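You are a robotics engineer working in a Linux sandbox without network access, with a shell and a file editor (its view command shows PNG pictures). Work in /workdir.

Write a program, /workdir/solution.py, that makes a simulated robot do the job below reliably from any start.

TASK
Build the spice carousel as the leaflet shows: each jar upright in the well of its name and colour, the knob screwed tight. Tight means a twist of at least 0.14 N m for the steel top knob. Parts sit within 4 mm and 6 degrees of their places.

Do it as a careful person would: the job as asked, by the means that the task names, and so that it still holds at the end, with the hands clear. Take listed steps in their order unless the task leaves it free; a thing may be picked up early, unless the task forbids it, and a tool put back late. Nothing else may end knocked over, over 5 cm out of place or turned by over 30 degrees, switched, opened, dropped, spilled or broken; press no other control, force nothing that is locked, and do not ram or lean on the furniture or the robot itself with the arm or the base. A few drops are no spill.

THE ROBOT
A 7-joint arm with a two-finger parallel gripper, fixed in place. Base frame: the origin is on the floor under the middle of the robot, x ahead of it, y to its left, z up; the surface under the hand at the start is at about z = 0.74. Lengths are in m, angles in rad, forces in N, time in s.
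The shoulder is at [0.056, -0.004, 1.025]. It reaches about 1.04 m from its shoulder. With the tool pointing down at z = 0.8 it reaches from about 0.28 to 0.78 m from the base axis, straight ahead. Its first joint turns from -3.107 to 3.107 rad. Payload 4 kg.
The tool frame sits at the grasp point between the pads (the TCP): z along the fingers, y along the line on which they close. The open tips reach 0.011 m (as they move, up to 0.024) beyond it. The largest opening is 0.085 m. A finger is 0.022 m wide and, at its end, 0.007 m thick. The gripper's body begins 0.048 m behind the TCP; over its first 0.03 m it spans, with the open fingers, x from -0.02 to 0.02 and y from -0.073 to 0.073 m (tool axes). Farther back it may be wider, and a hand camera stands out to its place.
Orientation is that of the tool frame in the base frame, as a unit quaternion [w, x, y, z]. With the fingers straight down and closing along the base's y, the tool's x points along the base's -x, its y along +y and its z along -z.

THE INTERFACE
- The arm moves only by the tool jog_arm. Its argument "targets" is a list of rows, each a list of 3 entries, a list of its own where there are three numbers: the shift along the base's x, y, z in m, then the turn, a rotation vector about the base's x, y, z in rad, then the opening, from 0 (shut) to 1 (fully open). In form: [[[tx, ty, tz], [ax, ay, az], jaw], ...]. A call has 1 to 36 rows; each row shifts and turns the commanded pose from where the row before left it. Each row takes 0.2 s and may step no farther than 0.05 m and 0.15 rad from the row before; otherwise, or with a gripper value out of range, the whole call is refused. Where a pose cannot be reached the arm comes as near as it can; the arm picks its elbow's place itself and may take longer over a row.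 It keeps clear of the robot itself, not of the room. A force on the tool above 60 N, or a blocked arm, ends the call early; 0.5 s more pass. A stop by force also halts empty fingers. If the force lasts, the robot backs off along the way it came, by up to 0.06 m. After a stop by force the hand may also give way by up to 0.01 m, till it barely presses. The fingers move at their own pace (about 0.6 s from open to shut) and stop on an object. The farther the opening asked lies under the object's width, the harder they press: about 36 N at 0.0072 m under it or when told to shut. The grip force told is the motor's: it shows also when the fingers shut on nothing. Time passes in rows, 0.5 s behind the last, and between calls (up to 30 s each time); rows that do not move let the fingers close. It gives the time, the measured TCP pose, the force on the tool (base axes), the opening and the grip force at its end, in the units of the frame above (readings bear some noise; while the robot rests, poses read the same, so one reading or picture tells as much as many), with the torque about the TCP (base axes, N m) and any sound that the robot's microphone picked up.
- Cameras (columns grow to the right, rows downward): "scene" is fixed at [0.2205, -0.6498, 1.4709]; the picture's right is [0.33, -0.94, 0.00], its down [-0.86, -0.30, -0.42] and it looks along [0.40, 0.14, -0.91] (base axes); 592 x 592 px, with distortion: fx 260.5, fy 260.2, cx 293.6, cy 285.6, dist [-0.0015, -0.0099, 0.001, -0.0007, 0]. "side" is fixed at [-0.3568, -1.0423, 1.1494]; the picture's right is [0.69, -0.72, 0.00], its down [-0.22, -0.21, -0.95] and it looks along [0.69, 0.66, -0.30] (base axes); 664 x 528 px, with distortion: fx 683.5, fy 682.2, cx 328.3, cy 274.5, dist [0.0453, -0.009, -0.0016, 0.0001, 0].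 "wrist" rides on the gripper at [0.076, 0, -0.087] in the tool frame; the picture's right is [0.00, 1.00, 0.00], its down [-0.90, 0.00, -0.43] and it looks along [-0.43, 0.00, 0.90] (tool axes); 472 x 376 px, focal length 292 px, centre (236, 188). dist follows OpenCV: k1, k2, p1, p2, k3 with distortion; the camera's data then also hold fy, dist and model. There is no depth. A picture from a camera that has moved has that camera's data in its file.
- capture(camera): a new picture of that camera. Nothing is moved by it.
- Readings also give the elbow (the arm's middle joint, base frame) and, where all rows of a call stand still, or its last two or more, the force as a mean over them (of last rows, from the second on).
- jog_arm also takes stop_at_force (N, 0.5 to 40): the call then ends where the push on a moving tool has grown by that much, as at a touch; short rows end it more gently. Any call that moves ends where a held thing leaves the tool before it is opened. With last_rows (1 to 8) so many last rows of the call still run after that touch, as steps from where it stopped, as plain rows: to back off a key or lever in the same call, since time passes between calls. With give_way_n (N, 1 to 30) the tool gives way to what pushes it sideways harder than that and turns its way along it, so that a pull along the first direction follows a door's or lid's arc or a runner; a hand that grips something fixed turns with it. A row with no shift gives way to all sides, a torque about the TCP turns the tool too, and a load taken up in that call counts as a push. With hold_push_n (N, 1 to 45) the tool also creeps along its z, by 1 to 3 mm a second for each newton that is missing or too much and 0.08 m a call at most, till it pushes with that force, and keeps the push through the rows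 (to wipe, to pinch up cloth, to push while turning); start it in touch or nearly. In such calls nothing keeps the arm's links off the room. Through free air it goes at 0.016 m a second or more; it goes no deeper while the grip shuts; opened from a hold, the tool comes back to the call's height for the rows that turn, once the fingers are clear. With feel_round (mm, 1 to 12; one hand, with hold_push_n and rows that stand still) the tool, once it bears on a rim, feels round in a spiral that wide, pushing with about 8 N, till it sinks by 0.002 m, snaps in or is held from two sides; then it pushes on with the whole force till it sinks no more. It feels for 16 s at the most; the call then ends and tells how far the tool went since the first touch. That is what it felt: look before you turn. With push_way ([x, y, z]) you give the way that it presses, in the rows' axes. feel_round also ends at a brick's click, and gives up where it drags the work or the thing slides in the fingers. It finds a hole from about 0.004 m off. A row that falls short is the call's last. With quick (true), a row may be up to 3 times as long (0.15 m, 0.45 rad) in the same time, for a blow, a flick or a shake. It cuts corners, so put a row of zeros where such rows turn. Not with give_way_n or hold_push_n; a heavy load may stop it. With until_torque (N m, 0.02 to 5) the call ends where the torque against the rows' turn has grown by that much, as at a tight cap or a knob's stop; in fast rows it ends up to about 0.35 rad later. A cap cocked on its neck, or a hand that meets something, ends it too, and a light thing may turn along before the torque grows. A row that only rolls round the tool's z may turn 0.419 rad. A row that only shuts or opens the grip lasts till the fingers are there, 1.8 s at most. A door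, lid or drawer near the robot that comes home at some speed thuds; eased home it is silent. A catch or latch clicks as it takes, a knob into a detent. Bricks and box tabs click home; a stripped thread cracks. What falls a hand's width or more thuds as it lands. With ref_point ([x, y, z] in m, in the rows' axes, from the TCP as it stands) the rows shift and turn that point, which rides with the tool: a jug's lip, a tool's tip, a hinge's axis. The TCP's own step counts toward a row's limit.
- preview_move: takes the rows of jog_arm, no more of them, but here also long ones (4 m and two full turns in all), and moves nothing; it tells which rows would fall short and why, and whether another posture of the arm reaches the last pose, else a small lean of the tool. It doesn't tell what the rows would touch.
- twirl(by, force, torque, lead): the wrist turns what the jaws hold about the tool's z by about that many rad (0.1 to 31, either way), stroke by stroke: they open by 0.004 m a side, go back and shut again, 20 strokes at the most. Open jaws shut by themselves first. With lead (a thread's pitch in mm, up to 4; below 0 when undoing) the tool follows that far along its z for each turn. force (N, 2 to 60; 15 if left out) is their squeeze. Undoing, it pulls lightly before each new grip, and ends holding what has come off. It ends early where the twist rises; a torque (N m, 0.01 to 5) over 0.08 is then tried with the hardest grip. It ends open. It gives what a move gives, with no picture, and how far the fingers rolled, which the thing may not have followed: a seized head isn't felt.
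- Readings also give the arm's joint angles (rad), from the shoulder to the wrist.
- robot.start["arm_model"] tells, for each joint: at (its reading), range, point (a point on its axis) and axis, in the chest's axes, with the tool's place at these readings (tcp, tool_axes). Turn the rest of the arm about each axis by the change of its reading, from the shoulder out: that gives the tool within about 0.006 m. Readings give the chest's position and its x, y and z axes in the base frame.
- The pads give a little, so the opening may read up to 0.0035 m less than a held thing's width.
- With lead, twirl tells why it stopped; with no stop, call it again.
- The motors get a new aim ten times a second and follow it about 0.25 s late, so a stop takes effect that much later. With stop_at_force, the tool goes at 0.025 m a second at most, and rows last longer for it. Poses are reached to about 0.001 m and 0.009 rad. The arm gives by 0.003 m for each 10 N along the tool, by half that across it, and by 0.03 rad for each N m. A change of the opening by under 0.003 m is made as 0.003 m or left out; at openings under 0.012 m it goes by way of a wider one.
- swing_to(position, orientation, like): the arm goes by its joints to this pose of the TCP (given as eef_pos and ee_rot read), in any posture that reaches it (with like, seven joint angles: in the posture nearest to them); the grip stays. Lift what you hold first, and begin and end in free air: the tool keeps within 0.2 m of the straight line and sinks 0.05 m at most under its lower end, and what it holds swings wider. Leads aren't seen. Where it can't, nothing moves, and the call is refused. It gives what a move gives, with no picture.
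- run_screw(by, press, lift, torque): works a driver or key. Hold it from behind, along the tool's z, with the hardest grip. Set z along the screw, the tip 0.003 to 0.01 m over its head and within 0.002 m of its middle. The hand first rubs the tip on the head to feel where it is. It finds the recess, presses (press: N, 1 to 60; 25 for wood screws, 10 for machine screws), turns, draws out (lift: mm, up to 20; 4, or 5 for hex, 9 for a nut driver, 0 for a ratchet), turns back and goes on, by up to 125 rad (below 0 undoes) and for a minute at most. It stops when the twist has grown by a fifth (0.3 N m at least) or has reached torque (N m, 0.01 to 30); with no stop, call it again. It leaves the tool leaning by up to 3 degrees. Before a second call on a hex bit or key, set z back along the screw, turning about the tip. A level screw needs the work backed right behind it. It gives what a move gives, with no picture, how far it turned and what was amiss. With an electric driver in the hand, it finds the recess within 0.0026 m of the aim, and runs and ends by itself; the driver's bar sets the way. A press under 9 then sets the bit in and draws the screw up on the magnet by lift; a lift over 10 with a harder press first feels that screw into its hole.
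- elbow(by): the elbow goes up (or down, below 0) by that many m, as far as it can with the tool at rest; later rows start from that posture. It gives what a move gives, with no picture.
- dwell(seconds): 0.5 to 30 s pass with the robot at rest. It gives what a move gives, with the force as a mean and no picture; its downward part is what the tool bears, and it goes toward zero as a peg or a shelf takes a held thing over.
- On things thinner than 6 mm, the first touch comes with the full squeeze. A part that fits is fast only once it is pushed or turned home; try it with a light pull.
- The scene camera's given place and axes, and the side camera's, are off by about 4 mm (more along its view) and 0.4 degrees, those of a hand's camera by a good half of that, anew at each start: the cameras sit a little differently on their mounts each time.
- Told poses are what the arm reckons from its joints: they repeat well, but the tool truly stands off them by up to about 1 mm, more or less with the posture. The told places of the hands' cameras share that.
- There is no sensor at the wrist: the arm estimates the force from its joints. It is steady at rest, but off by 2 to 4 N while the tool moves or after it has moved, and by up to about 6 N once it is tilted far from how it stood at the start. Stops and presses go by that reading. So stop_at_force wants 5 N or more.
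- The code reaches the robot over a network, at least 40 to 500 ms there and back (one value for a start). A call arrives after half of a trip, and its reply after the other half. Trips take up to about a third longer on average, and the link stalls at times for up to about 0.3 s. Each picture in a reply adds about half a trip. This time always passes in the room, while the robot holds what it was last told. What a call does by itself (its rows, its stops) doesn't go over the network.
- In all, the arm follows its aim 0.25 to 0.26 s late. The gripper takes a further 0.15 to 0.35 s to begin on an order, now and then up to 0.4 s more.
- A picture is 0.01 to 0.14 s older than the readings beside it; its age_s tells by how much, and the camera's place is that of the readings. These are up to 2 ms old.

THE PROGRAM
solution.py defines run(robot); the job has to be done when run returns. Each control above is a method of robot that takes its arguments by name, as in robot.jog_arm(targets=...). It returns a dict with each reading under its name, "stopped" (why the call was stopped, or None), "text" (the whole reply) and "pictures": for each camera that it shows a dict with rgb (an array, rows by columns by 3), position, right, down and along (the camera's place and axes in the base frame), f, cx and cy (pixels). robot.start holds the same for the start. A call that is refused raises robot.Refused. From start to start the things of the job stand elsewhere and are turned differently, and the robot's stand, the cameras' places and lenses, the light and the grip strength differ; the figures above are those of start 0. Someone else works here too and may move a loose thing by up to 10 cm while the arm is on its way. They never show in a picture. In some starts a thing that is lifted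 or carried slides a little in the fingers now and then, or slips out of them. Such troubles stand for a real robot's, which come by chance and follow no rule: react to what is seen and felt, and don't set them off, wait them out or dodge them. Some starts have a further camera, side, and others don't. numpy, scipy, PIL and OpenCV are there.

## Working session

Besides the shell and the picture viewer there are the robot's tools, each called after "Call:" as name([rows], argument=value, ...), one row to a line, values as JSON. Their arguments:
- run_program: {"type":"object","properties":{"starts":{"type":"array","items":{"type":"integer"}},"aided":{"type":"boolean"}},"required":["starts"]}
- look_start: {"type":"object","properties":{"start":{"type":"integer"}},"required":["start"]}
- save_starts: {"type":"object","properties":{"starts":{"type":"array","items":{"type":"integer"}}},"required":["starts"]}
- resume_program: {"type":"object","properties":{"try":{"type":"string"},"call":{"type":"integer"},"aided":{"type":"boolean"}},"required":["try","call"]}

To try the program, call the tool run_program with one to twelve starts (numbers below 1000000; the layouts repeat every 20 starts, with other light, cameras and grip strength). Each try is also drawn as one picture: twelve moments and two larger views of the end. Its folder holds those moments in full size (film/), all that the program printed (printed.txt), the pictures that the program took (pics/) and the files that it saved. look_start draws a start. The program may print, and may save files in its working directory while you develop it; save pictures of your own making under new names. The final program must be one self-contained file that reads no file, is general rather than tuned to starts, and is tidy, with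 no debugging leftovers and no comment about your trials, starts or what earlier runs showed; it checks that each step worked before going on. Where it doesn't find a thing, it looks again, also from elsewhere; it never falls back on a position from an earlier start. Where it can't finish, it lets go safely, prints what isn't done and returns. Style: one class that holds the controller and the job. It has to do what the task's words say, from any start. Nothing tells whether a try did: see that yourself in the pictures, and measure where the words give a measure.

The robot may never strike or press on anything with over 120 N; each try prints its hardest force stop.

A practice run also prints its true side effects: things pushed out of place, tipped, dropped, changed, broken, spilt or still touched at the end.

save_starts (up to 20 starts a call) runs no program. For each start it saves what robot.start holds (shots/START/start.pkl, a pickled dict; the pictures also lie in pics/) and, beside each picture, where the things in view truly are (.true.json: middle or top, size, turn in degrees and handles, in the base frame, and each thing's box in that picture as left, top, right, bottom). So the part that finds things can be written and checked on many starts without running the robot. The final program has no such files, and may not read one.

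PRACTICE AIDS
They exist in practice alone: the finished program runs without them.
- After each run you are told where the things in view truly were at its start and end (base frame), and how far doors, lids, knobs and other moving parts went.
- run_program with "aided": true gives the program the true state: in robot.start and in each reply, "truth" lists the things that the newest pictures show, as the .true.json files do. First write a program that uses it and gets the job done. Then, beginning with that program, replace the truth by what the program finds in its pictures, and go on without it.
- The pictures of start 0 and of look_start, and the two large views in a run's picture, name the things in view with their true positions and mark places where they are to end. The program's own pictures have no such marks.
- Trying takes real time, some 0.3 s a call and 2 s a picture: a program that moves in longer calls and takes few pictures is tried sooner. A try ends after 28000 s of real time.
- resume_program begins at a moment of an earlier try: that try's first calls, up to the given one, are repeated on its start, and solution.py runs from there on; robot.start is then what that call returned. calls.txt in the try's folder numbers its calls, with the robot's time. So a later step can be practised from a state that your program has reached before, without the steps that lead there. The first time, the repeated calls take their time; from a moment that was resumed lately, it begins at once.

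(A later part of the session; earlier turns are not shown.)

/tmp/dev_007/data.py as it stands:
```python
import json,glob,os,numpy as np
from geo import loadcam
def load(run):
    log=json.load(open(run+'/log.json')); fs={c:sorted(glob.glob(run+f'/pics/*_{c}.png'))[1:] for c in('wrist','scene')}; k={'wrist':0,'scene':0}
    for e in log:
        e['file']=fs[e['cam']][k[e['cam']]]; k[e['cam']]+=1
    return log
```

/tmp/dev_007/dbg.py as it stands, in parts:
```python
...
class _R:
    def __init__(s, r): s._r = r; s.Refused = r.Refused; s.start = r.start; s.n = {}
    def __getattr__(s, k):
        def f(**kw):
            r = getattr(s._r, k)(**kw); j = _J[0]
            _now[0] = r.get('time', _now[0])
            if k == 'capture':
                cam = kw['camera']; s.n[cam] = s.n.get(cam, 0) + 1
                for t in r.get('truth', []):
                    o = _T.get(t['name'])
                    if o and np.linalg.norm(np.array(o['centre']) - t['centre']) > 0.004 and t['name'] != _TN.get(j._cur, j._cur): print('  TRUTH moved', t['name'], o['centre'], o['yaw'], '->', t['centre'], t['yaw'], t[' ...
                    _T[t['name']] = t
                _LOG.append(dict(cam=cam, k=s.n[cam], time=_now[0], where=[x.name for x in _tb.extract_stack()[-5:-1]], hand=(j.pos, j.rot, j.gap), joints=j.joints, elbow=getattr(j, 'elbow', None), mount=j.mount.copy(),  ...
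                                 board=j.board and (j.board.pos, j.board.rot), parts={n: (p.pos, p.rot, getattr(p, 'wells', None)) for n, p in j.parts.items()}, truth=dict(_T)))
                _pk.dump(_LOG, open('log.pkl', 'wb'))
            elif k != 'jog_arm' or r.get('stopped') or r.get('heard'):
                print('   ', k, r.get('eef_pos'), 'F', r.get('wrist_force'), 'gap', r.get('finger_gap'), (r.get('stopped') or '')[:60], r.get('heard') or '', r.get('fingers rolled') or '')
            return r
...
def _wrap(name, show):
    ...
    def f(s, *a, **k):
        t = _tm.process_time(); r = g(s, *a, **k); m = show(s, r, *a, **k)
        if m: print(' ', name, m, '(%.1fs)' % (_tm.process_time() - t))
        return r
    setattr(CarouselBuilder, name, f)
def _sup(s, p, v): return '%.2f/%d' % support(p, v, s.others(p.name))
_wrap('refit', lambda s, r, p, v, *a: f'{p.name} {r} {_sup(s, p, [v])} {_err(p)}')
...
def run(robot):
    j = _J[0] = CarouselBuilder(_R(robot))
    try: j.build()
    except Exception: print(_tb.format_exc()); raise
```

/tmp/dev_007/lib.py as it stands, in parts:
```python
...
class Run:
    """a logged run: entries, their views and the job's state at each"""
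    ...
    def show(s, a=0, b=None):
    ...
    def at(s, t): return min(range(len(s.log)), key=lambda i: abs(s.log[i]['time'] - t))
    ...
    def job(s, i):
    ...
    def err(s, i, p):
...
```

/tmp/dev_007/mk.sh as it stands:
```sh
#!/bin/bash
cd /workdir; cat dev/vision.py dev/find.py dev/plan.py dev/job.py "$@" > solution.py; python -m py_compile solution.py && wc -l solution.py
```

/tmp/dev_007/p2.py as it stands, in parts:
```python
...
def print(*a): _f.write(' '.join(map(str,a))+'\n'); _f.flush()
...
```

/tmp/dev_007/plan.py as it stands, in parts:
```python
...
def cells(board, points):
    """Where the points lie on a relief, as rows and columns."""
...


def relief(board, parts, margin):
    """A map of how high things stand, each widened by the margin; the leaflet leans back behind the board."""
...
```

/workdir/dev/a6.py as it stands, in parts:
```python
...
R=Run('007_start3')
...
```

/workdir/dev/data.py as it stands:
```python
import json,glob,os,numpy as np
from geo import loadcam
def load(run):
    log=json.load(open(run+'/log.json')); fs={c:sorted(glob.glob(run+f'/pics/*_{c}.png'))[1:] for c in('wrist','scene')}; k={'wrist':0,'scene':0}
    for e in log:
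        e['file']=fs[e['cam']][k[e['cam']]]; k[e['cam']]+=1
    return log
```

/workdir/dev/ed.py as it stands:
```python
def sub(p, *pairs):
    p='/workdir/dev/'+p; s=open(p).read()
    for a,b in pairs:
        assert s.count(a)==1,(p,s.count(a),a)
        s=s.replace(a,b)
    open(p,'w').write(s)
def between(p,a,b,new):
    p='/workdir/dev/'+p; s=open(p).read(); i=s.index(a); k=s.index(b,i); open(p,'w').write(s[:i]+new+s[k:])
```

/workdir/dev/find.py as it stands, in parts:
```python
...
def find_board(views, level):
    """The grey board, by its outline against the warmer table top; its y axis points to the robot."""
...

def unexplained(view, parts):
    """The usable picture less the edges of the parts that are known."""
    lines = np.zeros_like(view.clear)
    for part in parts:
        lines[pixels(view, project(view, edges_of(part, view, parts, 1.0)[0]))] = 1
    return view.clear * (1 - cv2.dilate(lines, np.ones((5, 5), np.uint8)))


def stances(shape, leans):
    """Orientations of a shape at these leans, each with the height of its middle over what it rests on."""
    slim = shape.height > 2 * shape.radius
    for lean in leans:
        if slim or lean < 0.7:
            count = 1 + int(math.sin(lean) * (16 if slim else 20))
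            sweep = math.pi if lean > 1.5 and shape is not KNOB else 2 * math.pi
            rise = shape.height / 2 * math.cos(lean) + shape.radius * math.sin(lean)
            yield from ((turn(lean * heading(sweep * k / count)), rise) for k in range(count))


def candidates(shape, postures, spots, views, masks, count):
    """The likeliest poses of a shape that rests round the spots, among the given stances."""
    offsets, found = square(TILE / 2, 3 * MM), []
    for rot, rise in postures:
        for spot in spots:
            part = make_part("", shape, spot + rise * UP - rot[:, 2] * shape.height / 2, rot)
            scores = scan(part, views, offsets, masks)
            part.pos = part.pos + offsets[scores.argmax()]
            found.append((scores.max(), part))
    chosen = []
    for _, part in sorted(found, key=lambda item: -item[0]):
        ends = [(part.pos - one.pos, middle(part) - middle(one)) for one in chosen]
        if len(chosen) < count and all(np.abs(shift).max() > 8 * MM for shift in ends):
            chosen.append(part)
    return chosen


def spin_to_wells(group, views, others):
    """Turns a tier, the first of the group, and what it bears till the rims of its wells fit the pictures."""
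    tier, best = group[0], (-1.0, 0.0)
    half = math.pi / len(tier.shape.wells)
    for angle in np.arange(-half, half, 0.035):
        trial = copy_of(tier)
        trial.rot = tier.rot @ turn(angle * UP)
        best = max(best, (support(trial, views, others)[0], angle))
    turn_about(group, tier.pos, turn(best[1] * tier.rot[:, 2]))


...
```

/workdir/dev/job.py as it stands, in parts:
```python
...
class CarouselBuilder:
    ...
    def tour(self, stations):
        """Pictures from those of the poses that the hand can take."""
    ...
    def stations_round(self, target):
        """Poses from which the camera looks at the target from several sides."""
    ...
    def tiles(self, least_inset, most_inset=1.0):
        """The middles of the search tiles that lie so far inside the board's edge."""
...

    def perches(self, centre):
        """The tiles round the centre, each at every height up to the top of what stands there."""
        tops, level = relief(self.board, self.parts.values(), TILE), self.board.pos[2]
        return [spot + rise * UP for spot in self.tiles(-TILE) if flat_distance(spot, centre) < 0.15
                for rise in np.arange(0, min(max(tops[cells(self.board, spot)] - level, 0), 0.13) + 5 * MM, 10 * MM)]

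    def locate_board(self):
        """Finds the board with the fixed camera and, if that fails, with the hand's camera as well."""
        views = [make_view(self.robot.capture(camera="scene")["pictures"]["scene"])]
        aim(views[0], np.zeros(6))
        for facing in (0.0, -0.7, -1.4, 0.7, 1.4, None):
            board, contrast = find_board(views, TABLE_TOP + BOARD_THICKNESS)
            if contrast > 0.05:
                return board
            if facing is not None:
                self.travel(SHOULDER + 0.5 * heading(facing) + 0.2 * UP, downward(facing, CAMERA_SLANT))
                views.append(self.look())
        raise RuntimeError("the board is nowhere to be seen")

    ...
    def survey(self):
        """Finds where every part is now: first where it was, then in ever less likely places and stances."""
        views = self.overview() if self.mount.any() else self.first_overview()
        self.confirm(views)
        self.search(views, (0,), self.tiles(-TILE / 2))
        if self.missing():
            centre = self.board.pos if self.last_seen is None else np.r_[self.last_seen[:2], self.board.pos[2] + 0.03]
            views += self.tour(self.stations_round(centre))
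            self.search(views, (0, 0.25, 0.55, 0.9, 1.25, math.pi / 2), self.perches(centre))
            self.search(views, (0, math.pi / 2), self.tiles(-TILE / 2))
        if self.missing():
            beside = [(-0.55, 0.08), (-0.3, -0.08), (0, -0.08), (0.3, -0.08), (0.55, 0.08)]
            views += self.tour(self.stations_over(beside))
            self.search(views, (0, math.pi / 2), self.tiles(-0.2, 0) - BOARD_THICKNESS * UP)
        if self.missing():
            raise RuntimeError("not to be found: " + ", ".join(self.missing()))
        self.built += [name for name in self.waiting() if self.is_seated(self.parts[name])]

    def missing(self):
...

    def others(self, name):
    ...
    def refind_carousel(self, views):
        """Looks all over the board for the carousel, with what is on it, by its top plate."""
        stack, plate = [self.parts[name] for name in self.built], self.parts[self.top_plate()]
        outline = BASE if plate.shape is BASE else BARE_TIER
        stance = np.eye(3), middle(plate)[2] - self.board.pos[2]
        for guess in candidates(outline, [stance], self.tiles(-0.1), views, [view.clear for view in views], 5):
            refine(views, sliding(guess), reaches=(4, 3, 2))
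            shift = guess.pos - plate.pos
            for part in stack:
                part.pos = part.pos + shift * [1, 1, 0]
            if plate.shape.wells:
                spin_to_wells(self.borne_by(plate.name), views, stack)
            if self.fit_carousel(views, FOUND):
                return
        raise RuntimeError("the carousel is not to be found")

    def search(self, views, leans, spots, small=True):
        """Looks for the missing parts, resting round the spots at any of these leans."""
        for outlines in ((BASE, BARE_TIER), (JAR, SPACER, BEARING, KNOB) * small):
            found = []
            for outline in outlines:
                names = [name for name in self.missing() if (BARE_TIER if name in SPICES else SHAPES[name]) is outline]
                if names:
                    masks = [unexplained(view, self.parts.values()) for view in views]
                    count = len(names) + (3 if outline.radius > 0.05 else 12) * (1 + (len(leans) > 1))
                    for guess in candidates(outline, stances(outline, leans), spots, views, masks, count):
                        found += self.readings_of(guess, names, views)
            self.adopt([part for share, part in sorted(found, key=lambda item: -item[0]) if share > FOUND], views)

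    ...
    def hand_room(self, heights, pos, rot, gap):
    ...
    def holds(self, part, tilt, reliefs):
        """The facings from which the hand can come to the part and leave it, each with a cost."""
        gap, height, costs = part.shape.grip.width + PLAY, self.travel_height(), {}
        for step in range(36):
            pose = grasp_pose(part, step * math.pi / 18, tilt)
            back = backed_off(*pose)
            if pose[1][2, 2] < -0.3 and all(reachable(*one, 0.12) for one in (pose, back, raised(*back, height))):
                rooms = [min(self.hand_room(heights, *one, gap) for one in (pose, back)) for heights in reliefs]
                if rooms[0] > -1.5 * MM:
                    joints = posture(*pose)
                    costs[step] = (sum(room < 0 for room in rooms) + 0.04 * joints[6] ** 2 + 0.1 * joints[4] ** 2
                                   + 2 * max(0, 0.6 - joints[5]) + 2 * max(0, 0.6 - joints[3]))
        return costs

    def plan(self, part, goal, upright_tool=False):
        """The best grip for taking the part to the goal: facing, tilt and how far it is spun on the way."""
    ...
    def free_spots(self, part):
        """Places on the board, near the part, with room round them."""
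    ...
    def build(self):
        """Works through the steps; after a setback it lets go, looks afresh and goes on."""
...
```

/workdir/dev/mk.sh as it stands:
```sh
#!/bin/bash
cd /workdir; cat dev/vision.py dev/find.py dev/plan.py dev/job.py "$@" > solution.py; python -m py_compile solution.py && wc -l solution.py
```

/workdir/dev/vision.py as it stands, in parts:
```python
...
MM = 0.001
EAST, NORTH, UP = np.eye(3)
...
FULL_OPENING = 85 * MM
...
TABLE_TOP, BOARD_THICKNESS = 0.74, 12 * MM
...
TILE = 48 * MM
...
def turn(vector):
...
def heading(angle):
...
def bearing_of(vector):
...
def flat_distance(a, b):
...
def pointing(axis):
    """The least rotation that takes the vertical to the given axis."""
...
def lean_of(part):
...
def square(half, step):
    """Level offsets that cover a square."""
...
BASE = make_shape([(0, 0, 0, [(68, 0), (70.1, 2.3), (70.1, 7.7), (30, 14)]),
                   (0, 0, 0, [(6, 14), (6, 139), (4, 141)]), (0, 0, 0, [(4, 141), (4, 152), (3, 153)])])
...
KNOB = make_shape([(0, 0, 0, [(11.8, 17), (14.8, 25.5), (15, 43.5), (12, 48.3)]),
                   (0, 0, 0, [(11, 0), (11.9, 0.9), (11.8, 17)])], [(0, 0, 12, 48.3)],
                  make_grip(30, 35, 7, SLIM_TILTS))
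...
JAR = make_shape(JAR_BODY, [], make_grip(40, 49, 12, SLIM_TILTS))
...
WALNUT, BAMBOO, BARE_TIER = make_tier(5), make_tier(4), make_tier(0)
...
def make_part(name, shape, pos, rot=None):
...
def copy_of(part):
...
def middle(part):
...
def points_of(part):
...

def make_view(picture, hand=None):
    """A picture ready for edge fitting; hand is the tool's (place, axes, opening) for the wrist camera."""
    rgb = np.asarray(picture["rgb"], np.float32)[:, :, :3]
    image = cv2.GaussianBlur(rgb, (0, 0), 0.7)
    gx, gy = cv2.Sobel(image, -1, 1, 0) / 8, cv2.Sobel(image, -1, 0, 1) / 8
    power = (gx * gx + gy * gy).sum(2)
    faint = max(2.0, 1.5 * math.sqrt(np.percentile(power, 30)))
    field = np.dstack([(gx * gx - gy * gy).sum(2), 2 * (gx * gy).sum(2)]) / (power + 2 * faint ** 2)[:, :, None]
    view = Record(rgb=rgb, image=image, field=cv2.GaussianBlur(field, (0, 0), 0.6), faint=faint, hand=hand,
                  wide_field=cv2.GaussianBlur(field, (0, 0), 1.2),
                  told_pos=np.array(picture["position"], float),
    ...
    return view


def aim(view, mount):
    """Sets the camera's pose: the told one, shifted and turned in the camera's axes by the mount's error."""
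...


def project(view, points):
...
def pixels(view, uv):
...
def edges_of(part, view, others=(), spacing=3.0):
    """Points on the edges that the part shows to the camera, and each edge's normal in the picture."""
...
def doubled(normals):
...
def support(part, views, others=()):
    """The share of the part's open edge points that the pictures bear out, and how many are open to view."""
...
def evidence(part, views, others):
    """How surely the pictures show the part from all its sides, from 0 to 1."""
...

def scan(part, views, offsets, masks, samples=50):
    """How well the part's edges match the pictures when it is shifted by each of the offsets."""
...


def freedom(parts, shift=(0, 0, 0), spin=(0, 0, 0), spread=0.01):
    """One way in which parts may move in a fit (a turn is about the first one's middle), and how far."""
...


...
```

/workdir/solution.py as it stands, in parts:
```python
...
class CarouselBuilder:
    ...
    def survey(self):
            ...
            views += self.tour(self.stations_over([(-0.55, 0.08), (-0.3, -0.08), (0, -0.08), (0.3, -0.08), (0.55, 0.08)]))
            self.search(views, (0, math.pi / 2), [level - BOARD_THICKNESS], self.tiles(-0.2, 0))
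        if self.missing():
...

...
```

```bash
cd /workdir/dev; python3 - <<'EOF'
from ed import *
between('vision.py','def make_view(','def aim(','''def edge_field(image, faint=None):
    """The direction of the edge at each pixel, as a doubled angle that fades where the edge is faint."""
    gx, gy = cv2.Sobel(image, -1, 1, 0) / 8, cv2.Sobel(image, -1, 0, 1) / 8
    power = (gx * gx + gy * gy).sum(2)
    faint = faint or max(2.0, 1.5 * math.sqrt(np.percentile(power, 30)))
    return np.dstack([(gx * gx - gy * gy).sum(2), 2 * (gx * gy).sum(2)]) / (power + 2 * faint ** 2)[..., None], faint


def make_view(picture, hand=None):
    """A picture ready for edge fitting; hand is the tool's (place, axes, opening) for the wrist camera."""
    rgb = np.asarray(picture["rgb"], np.float32)[:, :, :3]
    image = cv2.GaussianBlur(rgb, (0, 0), 0.7)
    field, faint = edge_field(image)
    view = Record(rgb=rgb, image=image, field=cv2.GaussianBlur(field, (0, 0), 0.6), faint=faint, hand=hand,
                  told_pos=np.array(picture["position"], float),
                  told_axes=np.array([picture[k] for k in ("right", "down", "along")], float),
                  focal=np.array([picture["f"], picture.get("fy", picture["f"])], float),
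                  centre=np.array([picture["cx"], picture["cy"]], float) - 0.5,
                  dist=np.array(picture.get("dist", np.zeros(5)), float),
                  clear=np.zeros(rgb.shape[:2], np.uint8))
    view.clear[3:-3, 3:-3] = 1
    return view


''')
between('vision.py','def scan(','def freedom(','')
between('find.py','def unexplained(','def spin_to_wells(','''def unexplained(view, parts):
    """The sharp edges that no known part accounts for, smeared a little, and in a third layer where they may show."""
    lines = np.zeros_like(view.clear)
    for part in parts:
        lines[pixels(view, project(view, edges_of(part, view, parts, 1.0)[0]))] = 1
    mask = (view.clear * (1 - cv2.dilate(lines, np.ones((5, 5), np.uint8)))).astype(np.float32)
    field, _ = edge_field(view.image - cv2.GaussianBlur(view.image, (0, 0), 2), view.faint)
    return cv2.GaussianBlur(np.dstack([field * mask[..., None], mask]), (0, 0), 1.6)


def scan(part, offsets, views, clues):
    """The part at that one of the offsets where its edges match the unexplained ones best, with its score."""
    total, count = np.zeros(len(offsets)), np.zeros(len(offsets))
    part = copy_of(part)
    part.pos, offsets = part.pos + np.median(offsets, axis=0), offsets - np.median(offsets, axis=0)
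    for view, clue in zip(views, clues):
        size = part.shape.radius * view.focal[0] / np.linalg.norm(middle(part) - view.pos)
        if (np.abs(project(view, offsets + middle(part)) - view.centre) < view.centre + size).all(1).any():
            points, normals = edges_of(part, view, (), max(1.5, size / 5))
            seen = clue[pixels(view, project(view, points + offsets[:, None]))]
            total += np.einsum("mnk,nk->m", seen[..., :2], doubled(normals)) / len(points)
            count += seen[..., 2].mean(1)
    scores = total / (count + 0.5)
    part.pos = part.pos + offsets[scores.argmax()]
    return scores.max(), part


def stances(shape, leans):
    """The orientations that a shape may have at these leans."""
    slim = shape.height > 2 * shape.radius
    for lean in leans:
        if slim or lean < 0.7:
            count = 1 + int(math.sin(lean) * (16 if slim else 24))
            sweep = math.pi if lean > 1.5 and shape is not KNOB else 2 * math.pi
            yield from (turn(lean * heading(sweep * k / count)) for k in range(count))


def resting_guesses(shape, leans, spots, board, heights):
    """Parts at these leans, each with offsets that rest it on the relief round a spot, or sunk a little into it."""
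    slides = square(TILE / 2, 3.4 * MM)
    for rot in stances(shape, leans):
        for spot in spots:
            part = make_part("", shape, spot - rot[:, 2] * shape.height / 2, rot)
            points = points_of(part) + slides[:, None]
            under = heights[cells(board, points)]
            rises = (under - points[..., 2]).max(1)
            for sink in (0, 5 * MM, 10 * MM) if len(leans) > 2 and under.max() > board.pos[2] + MM else (0,):
                yield part, slides + (rises - sink)[:, None] * UP


def candidates(guesses, views, clues, count):
    """The best matching poses, well apart from each other, among parts that are each tried at many offsets."""
    chosen = []
    for _, part in sorted((scan(*guess, views, clues) for guess in guesses), key=lambda item: -item[0]):
        ends = [(part.pos - one.pos, middle(part) - middle(one)) for one in chosen]
        if len(chosen) < count and all(np.abs(shift).max() > 8 * MM for shift in ends):
            chosen.append(part)
    return chosen


''')
between('job.py','    def perches(','    def locate_board(','')
sub('job.py',
("""            centre = self.board.pos if self.last_seen is None else np.r_[self.last_seen[:2], self.board.pos[2] + 0.03]
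            views += self.tour(self.stations_round(centre))
            self.search(views, (0, 0.25, 0.55, 0.9, 1.25, math.pi / 2), self.perches(centre))
""","""            centre = self.board.pos if self.last_seen is None else self.last_seen
            ground = relief(self.board, self.parts.values(), 10 * MM)[cells(self.board, centre)]
            views += self.tour(self.stations_round(np.r_[centre[:2], min(ground, self.board.pos[2] + 0.1) + 0.02]))
            nearby = [spot for spot in self.tiles(-TILE) if flat_distance(spot, centre) < 0.15]
            self.search(views, (0, 0.12, 0.28, 0.55, 0.9, 1.25, math.pi / 2), nearby)
"""),
("self.tiles(-0.2, 0) - BOARD_THICKNESS * UP)","self.tiles(-0.2, 0))"),
("""        outline = BASE if plate.shape is BASE else BARE_TIER
        stance = np.eye(3), middle(plate)[2] - self.board.pos[2]
        for guess in candidates(outline, [stance], self.tiles(-0.1), views, [view.clear for view in views], 5):
""","""        outline = make_part("", BASE if plate.shape is BASE else BARE_TIER, [0, 0, plate.pos[2]])
        guesses = [(outline, square(TILE / 2, 3 * MM) + spot * [1, 1, 0]) for spot in self.tiles(-0.1)]
        for guess in candidates(guesses, views, [unexplained(view, ()) for view in views], 5):
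"""),
("""                    masks = [unexplained(view, self.parts.values()) for view in views]
                    count = len(names) + (3 if outline.radius > 0.05 else 12) * (1 + (len(leans) > 1))
                    for guess in candidates(outline, stances(outline, leans), spots, views, masks, count):
""","""                    clues = [unexplained(view, self.parts.values()) for view in views]
                    heights = relief(self.board, self.parts.values(), -2 * MM)
                    guesses = [*resting_guesses(outline, leans, spots, self.board, heights)]
                    if "base" in self.parts:
                        up_the_post = np.arange(10, 160, 2)[:, None] * MM * UP
                        guesses.append((make_part("", outline, self.parts["base"].pos), up_the_post))
                    count = len(names) + (3 if outline.radius > 0.05 else 12) * (1 + (len(leans) > 1))
                    for guess in candidates(guesses, views, clues, count):
"""))
EOF
cat > a9.py <<'EOF'
from lib import *
def first(R):
    """replays the first survey of a run"""
    j=R.job(0); j.parts={}; j.board=None; j.mount[:]=0
    idx=[i for i,e in enumerate(R.log[:14]) if 'tour' in e['where'] and len(e['built'])==1 and e['time']<R.log[1]['time']+80 and not e['mount'].any()]
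    q=[[R.view(i) for i in idx[:6]],[R.view(i) for i in idx[6:]]]
    j.locate_board=lambda: find_board([R.view(0)],TABLE_TOP+BOARD_THICKNESS)[0]
    allv=q[0]+q[1]
    j.tour=lambda st: q.pop(0)
    t=time.time(); j.survey()
    print(R.d,len(idx),'%.0fs'%(time.time()-t),(j.mount*1000).round(1),' '.join('%s %.2f %.1f'%(n[:4],evidence(p,allv,j.others(n)),np.abs(R.err(idx[-1],p)).max()) for n,p in j.parts.items()))
if __name__=='__main__':
    for rn in sys.argv[1:]: first(Run(rn))
EOF
cd ..; python3 dev/a9.py 007_start3 007_start16; python3 dev/a6.py | tail -8 2>&1 | cut -c1-600
```

```text
/workdir/runs/007_start3 11 27s [ 0.1  0.2  2.7 -3.2  5.3  4.3] base 0.82 1.3 bamb 0.77 1.0 waln 0.80 1.2 chil 0.87 1.4 spac 0.86 1.3 caye 0.85 1.5 clov 0.85 1.9 suma 0.84 1.8 pepp 0.85 1.4 juni 0.82 1.8 thym 0.79 1.6 turm 0.80 0.8 knob 0.75 1.8 salt 0.75 1.3 bear 0.74 1.8
/workdir/runs/007_start16 11 28s [ 0.1  0.4 -2.4  0.1  4.5  4.8] base 0.88 1.2 bamb 0.79 0.8 waln 0.78 0.9 chil 0.90 1.1 suma 0.87 1.1 spac 0.87 1.1 caye 0.86 1.1 pepp 0.86 1.1 juni 0.86 1.1 clov 0.84 1.1 thym 0.82 1.1 turm 0.79 1.1 knob 0.78 1.3 bear 0.75 1.6 salt 0.71 1.1
94 619 wrist f/survey/tour  11
95 629 wrist f/survey/tour  10
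96 637 wrist f/survey/tour  10
97 646 wrist f/survey/tour  10
98 649 wrist f/survey/tour  10
99 659 wrist f/survey/tour  10
100 695 wrist install/f/pick  10
['thyme'] {'base': np.float64(0.56), 'bamboo tier': np.float64(0.69), 'walnut tier': np.float64(0.7), 'cayenne': np.float64(0.23), 'chili': np.float64(0.14), 'spacer': np.float64(0.0), 'sumac': np.float64(0.13), 'clove': np.float64(0.84), 'pepper': np.float64(0.24), 'juniper': np.float64(0.85), 'salt': np.float64(0.76), 'knob': np.float64(0.69), 'bearing': np.float64(0.0), 'turmeric': np.float64(0.11)}Traceback (most recent call last):
  File "/workdir/dev/a6.py", line 16, in <module>
    sp=j.perches(c); print(len(sp))
       ^^^^^^^^^
AttributeError: 'CarouselBuilder' object has no attribute 'perches'
```

```bash
cat > /workdir/dev/a6.py <<'EOF'
from lib import *
R=Run('007_start3')
i0=R.at(601.4)+1
j=R.job(i0); vs=[R.view(i) for i in range(i0,i0+11)]
j.built.remove('thyme'); j.last_seen=middle(j.parts['thyme'])
q=[vs[:6],vs[6:]]; j.tour=lambda st:q.pop(0)
t=time.time(); j.survey(); print(time.time()-t,j.missing())
p=j.parts['thyme']; print(R.err(i0+8,p),np.degrees(lean_of(p)),p.rot[:,2])
reliefs=[relief(j.board,j.others('thyme'),m*MM) for m in (2,5,9)]
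for tilt in JAR.grip.tilts: print(tilt,{k:round(v,1) for k,v in j.holds(p,tilt,reliefs).items()})
for spot in j.free_spots(p):
    goal=make_part('thyme',JAR,spot,pointing(p.rot[:,2]).T@p.rot); pl=j.plan(p,goal); print(spot,pl and (pl.facing,pl.tilt,bearing_of(pl.spin[:,0])))
EOF
cd /workdir && python3 dev/a6.py
```

```text
51.734838008880615 []
[-0.6 -0.3  1.8] 69.77503263288456 [ 0.2188 -0.9125  0.3457]
0 {}
0.2 {}
-0.2 {}
0.4 {}
-0.4 {}
0.65 {}
-0.65 {}
0.9 {31: np.float64(0.0), 32: np.float64(0.0), 33: np.float64(1.0), 34: np.float64(3.1)}
1.15 {31: np.float64(1.0), 32: np.float64(0.0), 33: np.float64(2.1), 34: np.float64(3.1)}
[ 0.3139 -0.399   0.7491] (5.585053606381854, 0.9, 1.396263401595464)
[ 0.3802 -0.3296  0.7491] (5.410520681182422, 0.9, -1.3962634015954636)
[ 0.2807 -0.4337  0.7491] (5.585053606381854, 0.9, 1.396263401595464)
[ 0.3169 -0.5347  0.7491] (5.585053606381854, 0.9, 1.2217304763960304)
[ 0.4134 -0.2949  0.7491] (5.410520681182422, 0.9, -1.3962634015954636)
[ 0.3516 -0.5679  0.7491] (5.585053606381854, 0.9, 1.2217304763960304)
[ 0.5159 -0.3266  0.7491] (5.410520681182422, 0.9, -1.2217304763960306)
[ 0.4813 -0.2934  0.7491] (5.410520681182422, 0.9, -1.2217304763960306)
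[ 0.5506 -0.3597  0.7491] (5.410520681182422, 0.9, -1.2217304763960306)
[ 0.3863 -0.6011  0.7491] (5.585053606381854, 0.9, 1.0471975511965985)
[ 0.4466 -0.2602  0.7491] (5.410520681182422, 0.9, -1.2217304763960306)
[ 0.2837 -0.5694  0.7491] (5.585053606381854, 0.9, 1.2217304763960304)
```

```bash
cd /workdir/dev; python3 - <<'EOF'
from ed import *
sub('job.py',("""                rooms = [min(self.hand_room(heights, *one, gap) for one in (pose, back)) for heights in reliefs]
""","""                hands = (*pose, gap), (*back, gap), (*back, FULL_OPENING)
                rooms = [min(self.hand_room(heights, *hand) for hand in hands) for heights in reliefs]
"""))
sub('dbg.py',("""    try: j.build()
""","""    print('wall', _tm.strftime('%H:%M:%S'))
    try: j.build(); print('wall', _tm.strftime('%H:%M:%S'), 'cpu %.0f' % _tm.process_time())
"""),
("""        t = _tm.process_time(); r = g(s, *a, **k); m = show(s, r, *a, **k)""","""        t = _tm.process_time(); r = g(s, *a, **k); m = show(s, r, *a, **k)
        if m == getattr(s, '_said', None): m = None
        s._said = m or getattr(s, '_said', None)"""),
("return '%.2f/%d' % support(p, v, s.others(p.name))","return '%.2f/%d' % support(p, v, s.others(p.name)) if len(v) < 2 else '%.2f' % evidence(p, v, s.others(p.name))"),
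("mount=j.mount.copy(),","mount=j.mount.copy(), call=s.calls,"),
("s.start = r.start; s.n = {}","s.start = r.start; s.n = {}; s.calls = 0"),
("r = getattr(s._r, k)(**kw); j = _J[0]","r = getattr(s._r, k)(**kw); j = _J[0]; s.calls += 1"))
EOF
cat t5.py | head -40; cd ..; timeout 550 python3 dev/t5.py 2>&1 | tail -25 | cut -c1-220
```

```text
from lib import *
for s in map(int,sys.argv[1:]):
    j=truth_job(s); out=[]; t0=time.time()
    im=np.full((400,1000,3),255,np.uint8)
    def px(p): l=(p-j.board.pos)@j.board.rot; return (int(500-l[0]*1000),int(200+l[1]*1000))
    cv2.rectangle(im,(60,40),(940,360),(0,0,0))
    for p in j.parts.values(): cv2.circle(im,px(p.pos),int(p.shape.radius*1000),(150,150,150))
    while j.waiting():
        n=min(j.waiting(),key=lambda n:flat_distance(j.parts[n].pos,j.parts['base'].pos)); p=j.parts[n]; g=j.seat_of(n)
        pl=j.plan(p,g,n=='knob')
        if pl is None: out.append(n[:4]+' NONE')
        else:
            a=grasp_pose(p,pl.facing,pl.tilt); b=grasp_pose(g,pl.facing+bearing_of(pl.spin[:,0]),pl.tilt)
            path=j.carry_path(p,a,b,j.way(p,g),relief(j.board,j.others(n),0.009))
            for q,_ in path: cv2.circle(im,px(q),2,(0,0,int(np.clip((q[2]-a[0][2])*2000,0,255))),-1)
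            for q in (a,b): cv2.line(im,px(q[0]),px(q[0]+0.03*q[1][:,0]),(255,0,0))
            out.append('%s t%.2f q7 %.1f>%.1f q5 %.1f>%.1f h%d'%(n[:4],pl.tilt,posture(*a)[6],posture(*b)[6],posture(*a)[4],posture(*b)[4],1000*(max(q[2] for q,_ in path)-a[0][2])))
        p.pos,p.rot=g.pos,g.rot; j.built.append(n)
    print(s,round(time.time()-t0),' | '.join(out)); cv2.imwrite('v/a.png',im)
```

```bash
cd /workdir; (python3 dev/t5.py 0 1 2 3 4 5 6 7 8 9 > /tmp/p1.txt &  python3 dev/t5.py 10 11 12 13 14 15 16 17 18 19 > /tmp/p2.txt; wait); cat /tmp/p1.txt /tmp/p2.txt | grep -c NONE; cat /tmp/p1.txt /tmp/p2.txt | sed -E 's/ q7[^h]*h/ h/g' | cut -c1-260; dev/mk.sh dev/dbg.py
```

```text
0
0 8 bear t0.87 h172 | waln t0.87 h172 | pepp t0.00 h56 | chil t0.20 h56 | caye t0.00 h62 | turm t0.00 h56 | suma t0.00 h56 | spac t0.00 h172 | bamb t0.00 h172 | thym t0.20 h140 | clov t0.00 h140 | salt t0.20 h140 | juni t0.00 h140 | knob t0.00 h189
1 8 bear t0.87 h172 | waln t0.87 h172 | pepp t0.00 h56 | chil t0.20 h56 | caye t0.00 h62 | turm t0.20 h56 | suma t0.00 h56 | spac t0.00 h172 | bamb t0.00 h172 | thym t0.20 h140 | clov t0.00 h140 | salt t0.20 h140 | juni t0.00 h140 | knob t0.00 h189
2 8 bear t0.87 h172 | waln t0.87 h172 | pepp t0.00 h56 | chil t0.20 h56 | caye t0.00 h56 | turm t0.20 h56 | suma t0.00 h56 | spac t0.00 h172 | bamb t0.00 h172 | thym t0.20 h140 | clov t0.00 h140 | salt t0.20 h140 | juni t0.00 h140 | knob t0.00 h189
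3 8 bear t0.87 h172 | waln t0.87 h172 | pepp t0.00 h56 | chil t0.20 h56 | caye t0.00 h56 | turm t0.00 h56 | suma t0.00 h56 | spac t0.00 h172 | bamb t0.00 h172 | thym t0.20 h140 | clov t0.00 h140 | salt t0.20 h140 | juni t0.20 h140 | knob t0.00 h189
4 8 bear t0.87 h172 | waln t0.87 h172 | pepp t0.00 h56 | chil t0.20 h56 | caye t0.00 h62 | turm t0.00 h56 | suma t0.00 h56 | spac t0.00 h172 | bamb t0.00 h172 | thym t0.00 h140 | clov t0.00 h140 | salt t0.20 h140 | juni t0.00 h140 | knob t0.00 h189
5 8 bear t0.87 h172 | waln t0.87 h172 | pepp t0.00 h56 | chil t0.20 h56 | caye t0.00 h62 | turm t0.20 h61 | suma t0.00 h56 | spac t0.00 h172 | bamb t0.00 h172 | thym t0.20 h140 | clov t0.00 h140 | salt t0.20 h140 | juni t0.00 h140 | knob t0.00 h189
6 8 bear t0.87 h172 | waln t0.87 h172 | pepp t0.00 h56 | chil t0.20 h56 | caye t0.00 h56 | turm t0.20 h56 | suma t0.00 h56 | spac t0.00 h172 | bamb t0.00 h172 | thym t0.00 h140 | clov t0.00 h140 | salt t0.20 h140 | juni t0.00 h140 | knob t0.00 h189
7 8 bear t0.87 h172 | waln t0.87 h172 | pepp t0.00 h56 | chil t0.20 h56 | caye t0.00 h56 | turm t0.00 h56 | suma t0.00 h56 | spac t0.00 h172 | bamb t0.00 h172 | thym t0.20 h140 | clov t0.00 h140 | salt t0.20 h140 | juni t0.00 h140 | knob t0.00 h189
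8 8 bear t0.87 h172 | waln t0.87 h172 | pepp t0.00 h56 | chil t0.20 h56 | caye t0.00 h62 | turm t0.20 h61 | suma t0.00 h56 | spac t0.00 h172 | bamb t0.00 h172 | thym t0.00 h140 | clov t0.00 h140 | salt t0.20 h140 | juni t0.00 h140 | knob t0.00 h189
9 8 bear t0.87 h172 | waln t0.87 h172 | pepp t0.00 h56 | chil t0.20 h56 | caye t0.00 h56 | turm t0.20 h56 | suma t0.00 h56 | spac t0.00 h172 | bamb t0.00 h172 | thym t0.20 h140 | clov t0.00 h140 | salt t0.20 h140 | juni t0.00 h140 | knob t0.00 h189
10 9 bear t0.87 h172 | waln t0.87 h172 | pepp t0.00 h56 | chil t0.20 h56 | caye t0.00 h62 | turm t0.00 h56 | suma t0.00 h56 | spac t0.00 h172 | bamb t0.00 h172 | thym t0.00 h140 | clov t0.00 h140 | salt t0.20 h140 | juni t0.00 h140 | knob t0.00 h189
11 9 bear t0.87 h172 | waln t0.87 h172 | pepp t0.00 h56 | chil t0.20 h56 | caye t0.00 h56 | turm t0.00 h56 | suma t0.00 h56 | spac t0.00 h172 | bamb t0.00 h172 | thym t0.00 h140 | clov t0.00 h140 | salt t0.20 h140 | juni t0.00 h140 | knob t0.00 h189
12 8 bear t0.87 h172 | waln t0.87 h172 | pepp t0.00 h56 | chil t0.20 h56 | caye t0.00 h62 | turm t0.00 h56 | suma t0.00 h56 | spac t0.00 h172 | bamb t0.00 h172 | thym t0.20 h140 | clov t0.00 h140 | salt t0.20 h140 | juni t0.20 h140 | knob t0.00 h189
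13 8 bear t0.87 h172 | waln t0.87 h172 | pepp t0.00 h56 | chil t0.20 h56 | caye t0.00 h56 | turm t0.00 h56 | suma t0.00 h56 | spac t0.00 h172 | bamb t0.00 h172 | thym t0.20 h140 | clov t0.00 h140 | salt t0.20 h140 | juni t0.00 h140 | knob t0.00 h189
14 8 bear t0.87 h172 | waln t0.87 h172 | pepp t0.00 h56 | chil t0.20 h56 | caye t0.00 h62 | turm t0.00 h56 | suma t0.00 h56 | spac t0.00 h172 | bamb t0.00 h172 | thym t0.20 h140 | clov t0.00 h140 | salt t0.20 h140 | juni t0.00 h140 | knob t0.00 h189
15 8 bear t0.87 h172 | waln t0.87 h172 | pepp t0.00 h56 | chil t0.20 h56 | caye t0.00 h62 | turm t0.00 h56 | suma t0.00 h56 | spac t0.00 h172 | bamb t0.00 h172 | thym t0.00 h140 | clov t0.00 h140 | salt t0.20 h140 | juni t0.00 h140 | knob t0.00 h189
16 8 bear t0.87 h172 | waln t0.87 h172 | pepp t0.00 h56 | chil t0.20 h56 | caye t0.00 h62 | turm t0.00 h56 | suma t0.00 h56 | spac t0.00 h172 | bamb t0.00 h172 | thym t0.20 h140 | clov t0.00 h140 | salt t0.20 h140 | juni t0.00 h140 | knob t0.00 h189
17 9 bear t0.87 h172 | waln t0.87 h172 | pepp t0.00 h56 | chil t0.20 h56 | caye t0.00 h62 | turm t0.00 h56 | suma t0.00 h56 | spac t0.00 h172 | bamb t0.00 h172 | thym t0.00 h140 | clov t0.00 h140 | salt t0.20 h140 | juni t0.00 h140 | knob t0.00 h189
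18 8 bear t0.87 h172 | waln t0.87 h172 | pepp t0.00 h56 | chil t0.20 h56 | caye t0.00 h56 | turm t0.20 h56 | suma t0.00 h56 | spac t0.00 h172 | bamb t0.00 h172 | thym t0.00 h140 | clov t0.00 h140 | salt t0.20 h140 | juni t0.00 h140 | knob t0.00 h189
19 8 bear t0.87 h172 | waln t0.87 h172 | pepp t0.00 h56 | chil t0.20 h56 | caye t0.00 h62 | turm t0.20 h61 | suma t0.00 h56 | spac t0.00 h172 | bamb t0.00 h172 | thym t0.00 h140 | clov t0.00 h140 | salt t0.20 h140 | juni t0.00 h140 | knob t0.00 h189
1382 solution.py
```

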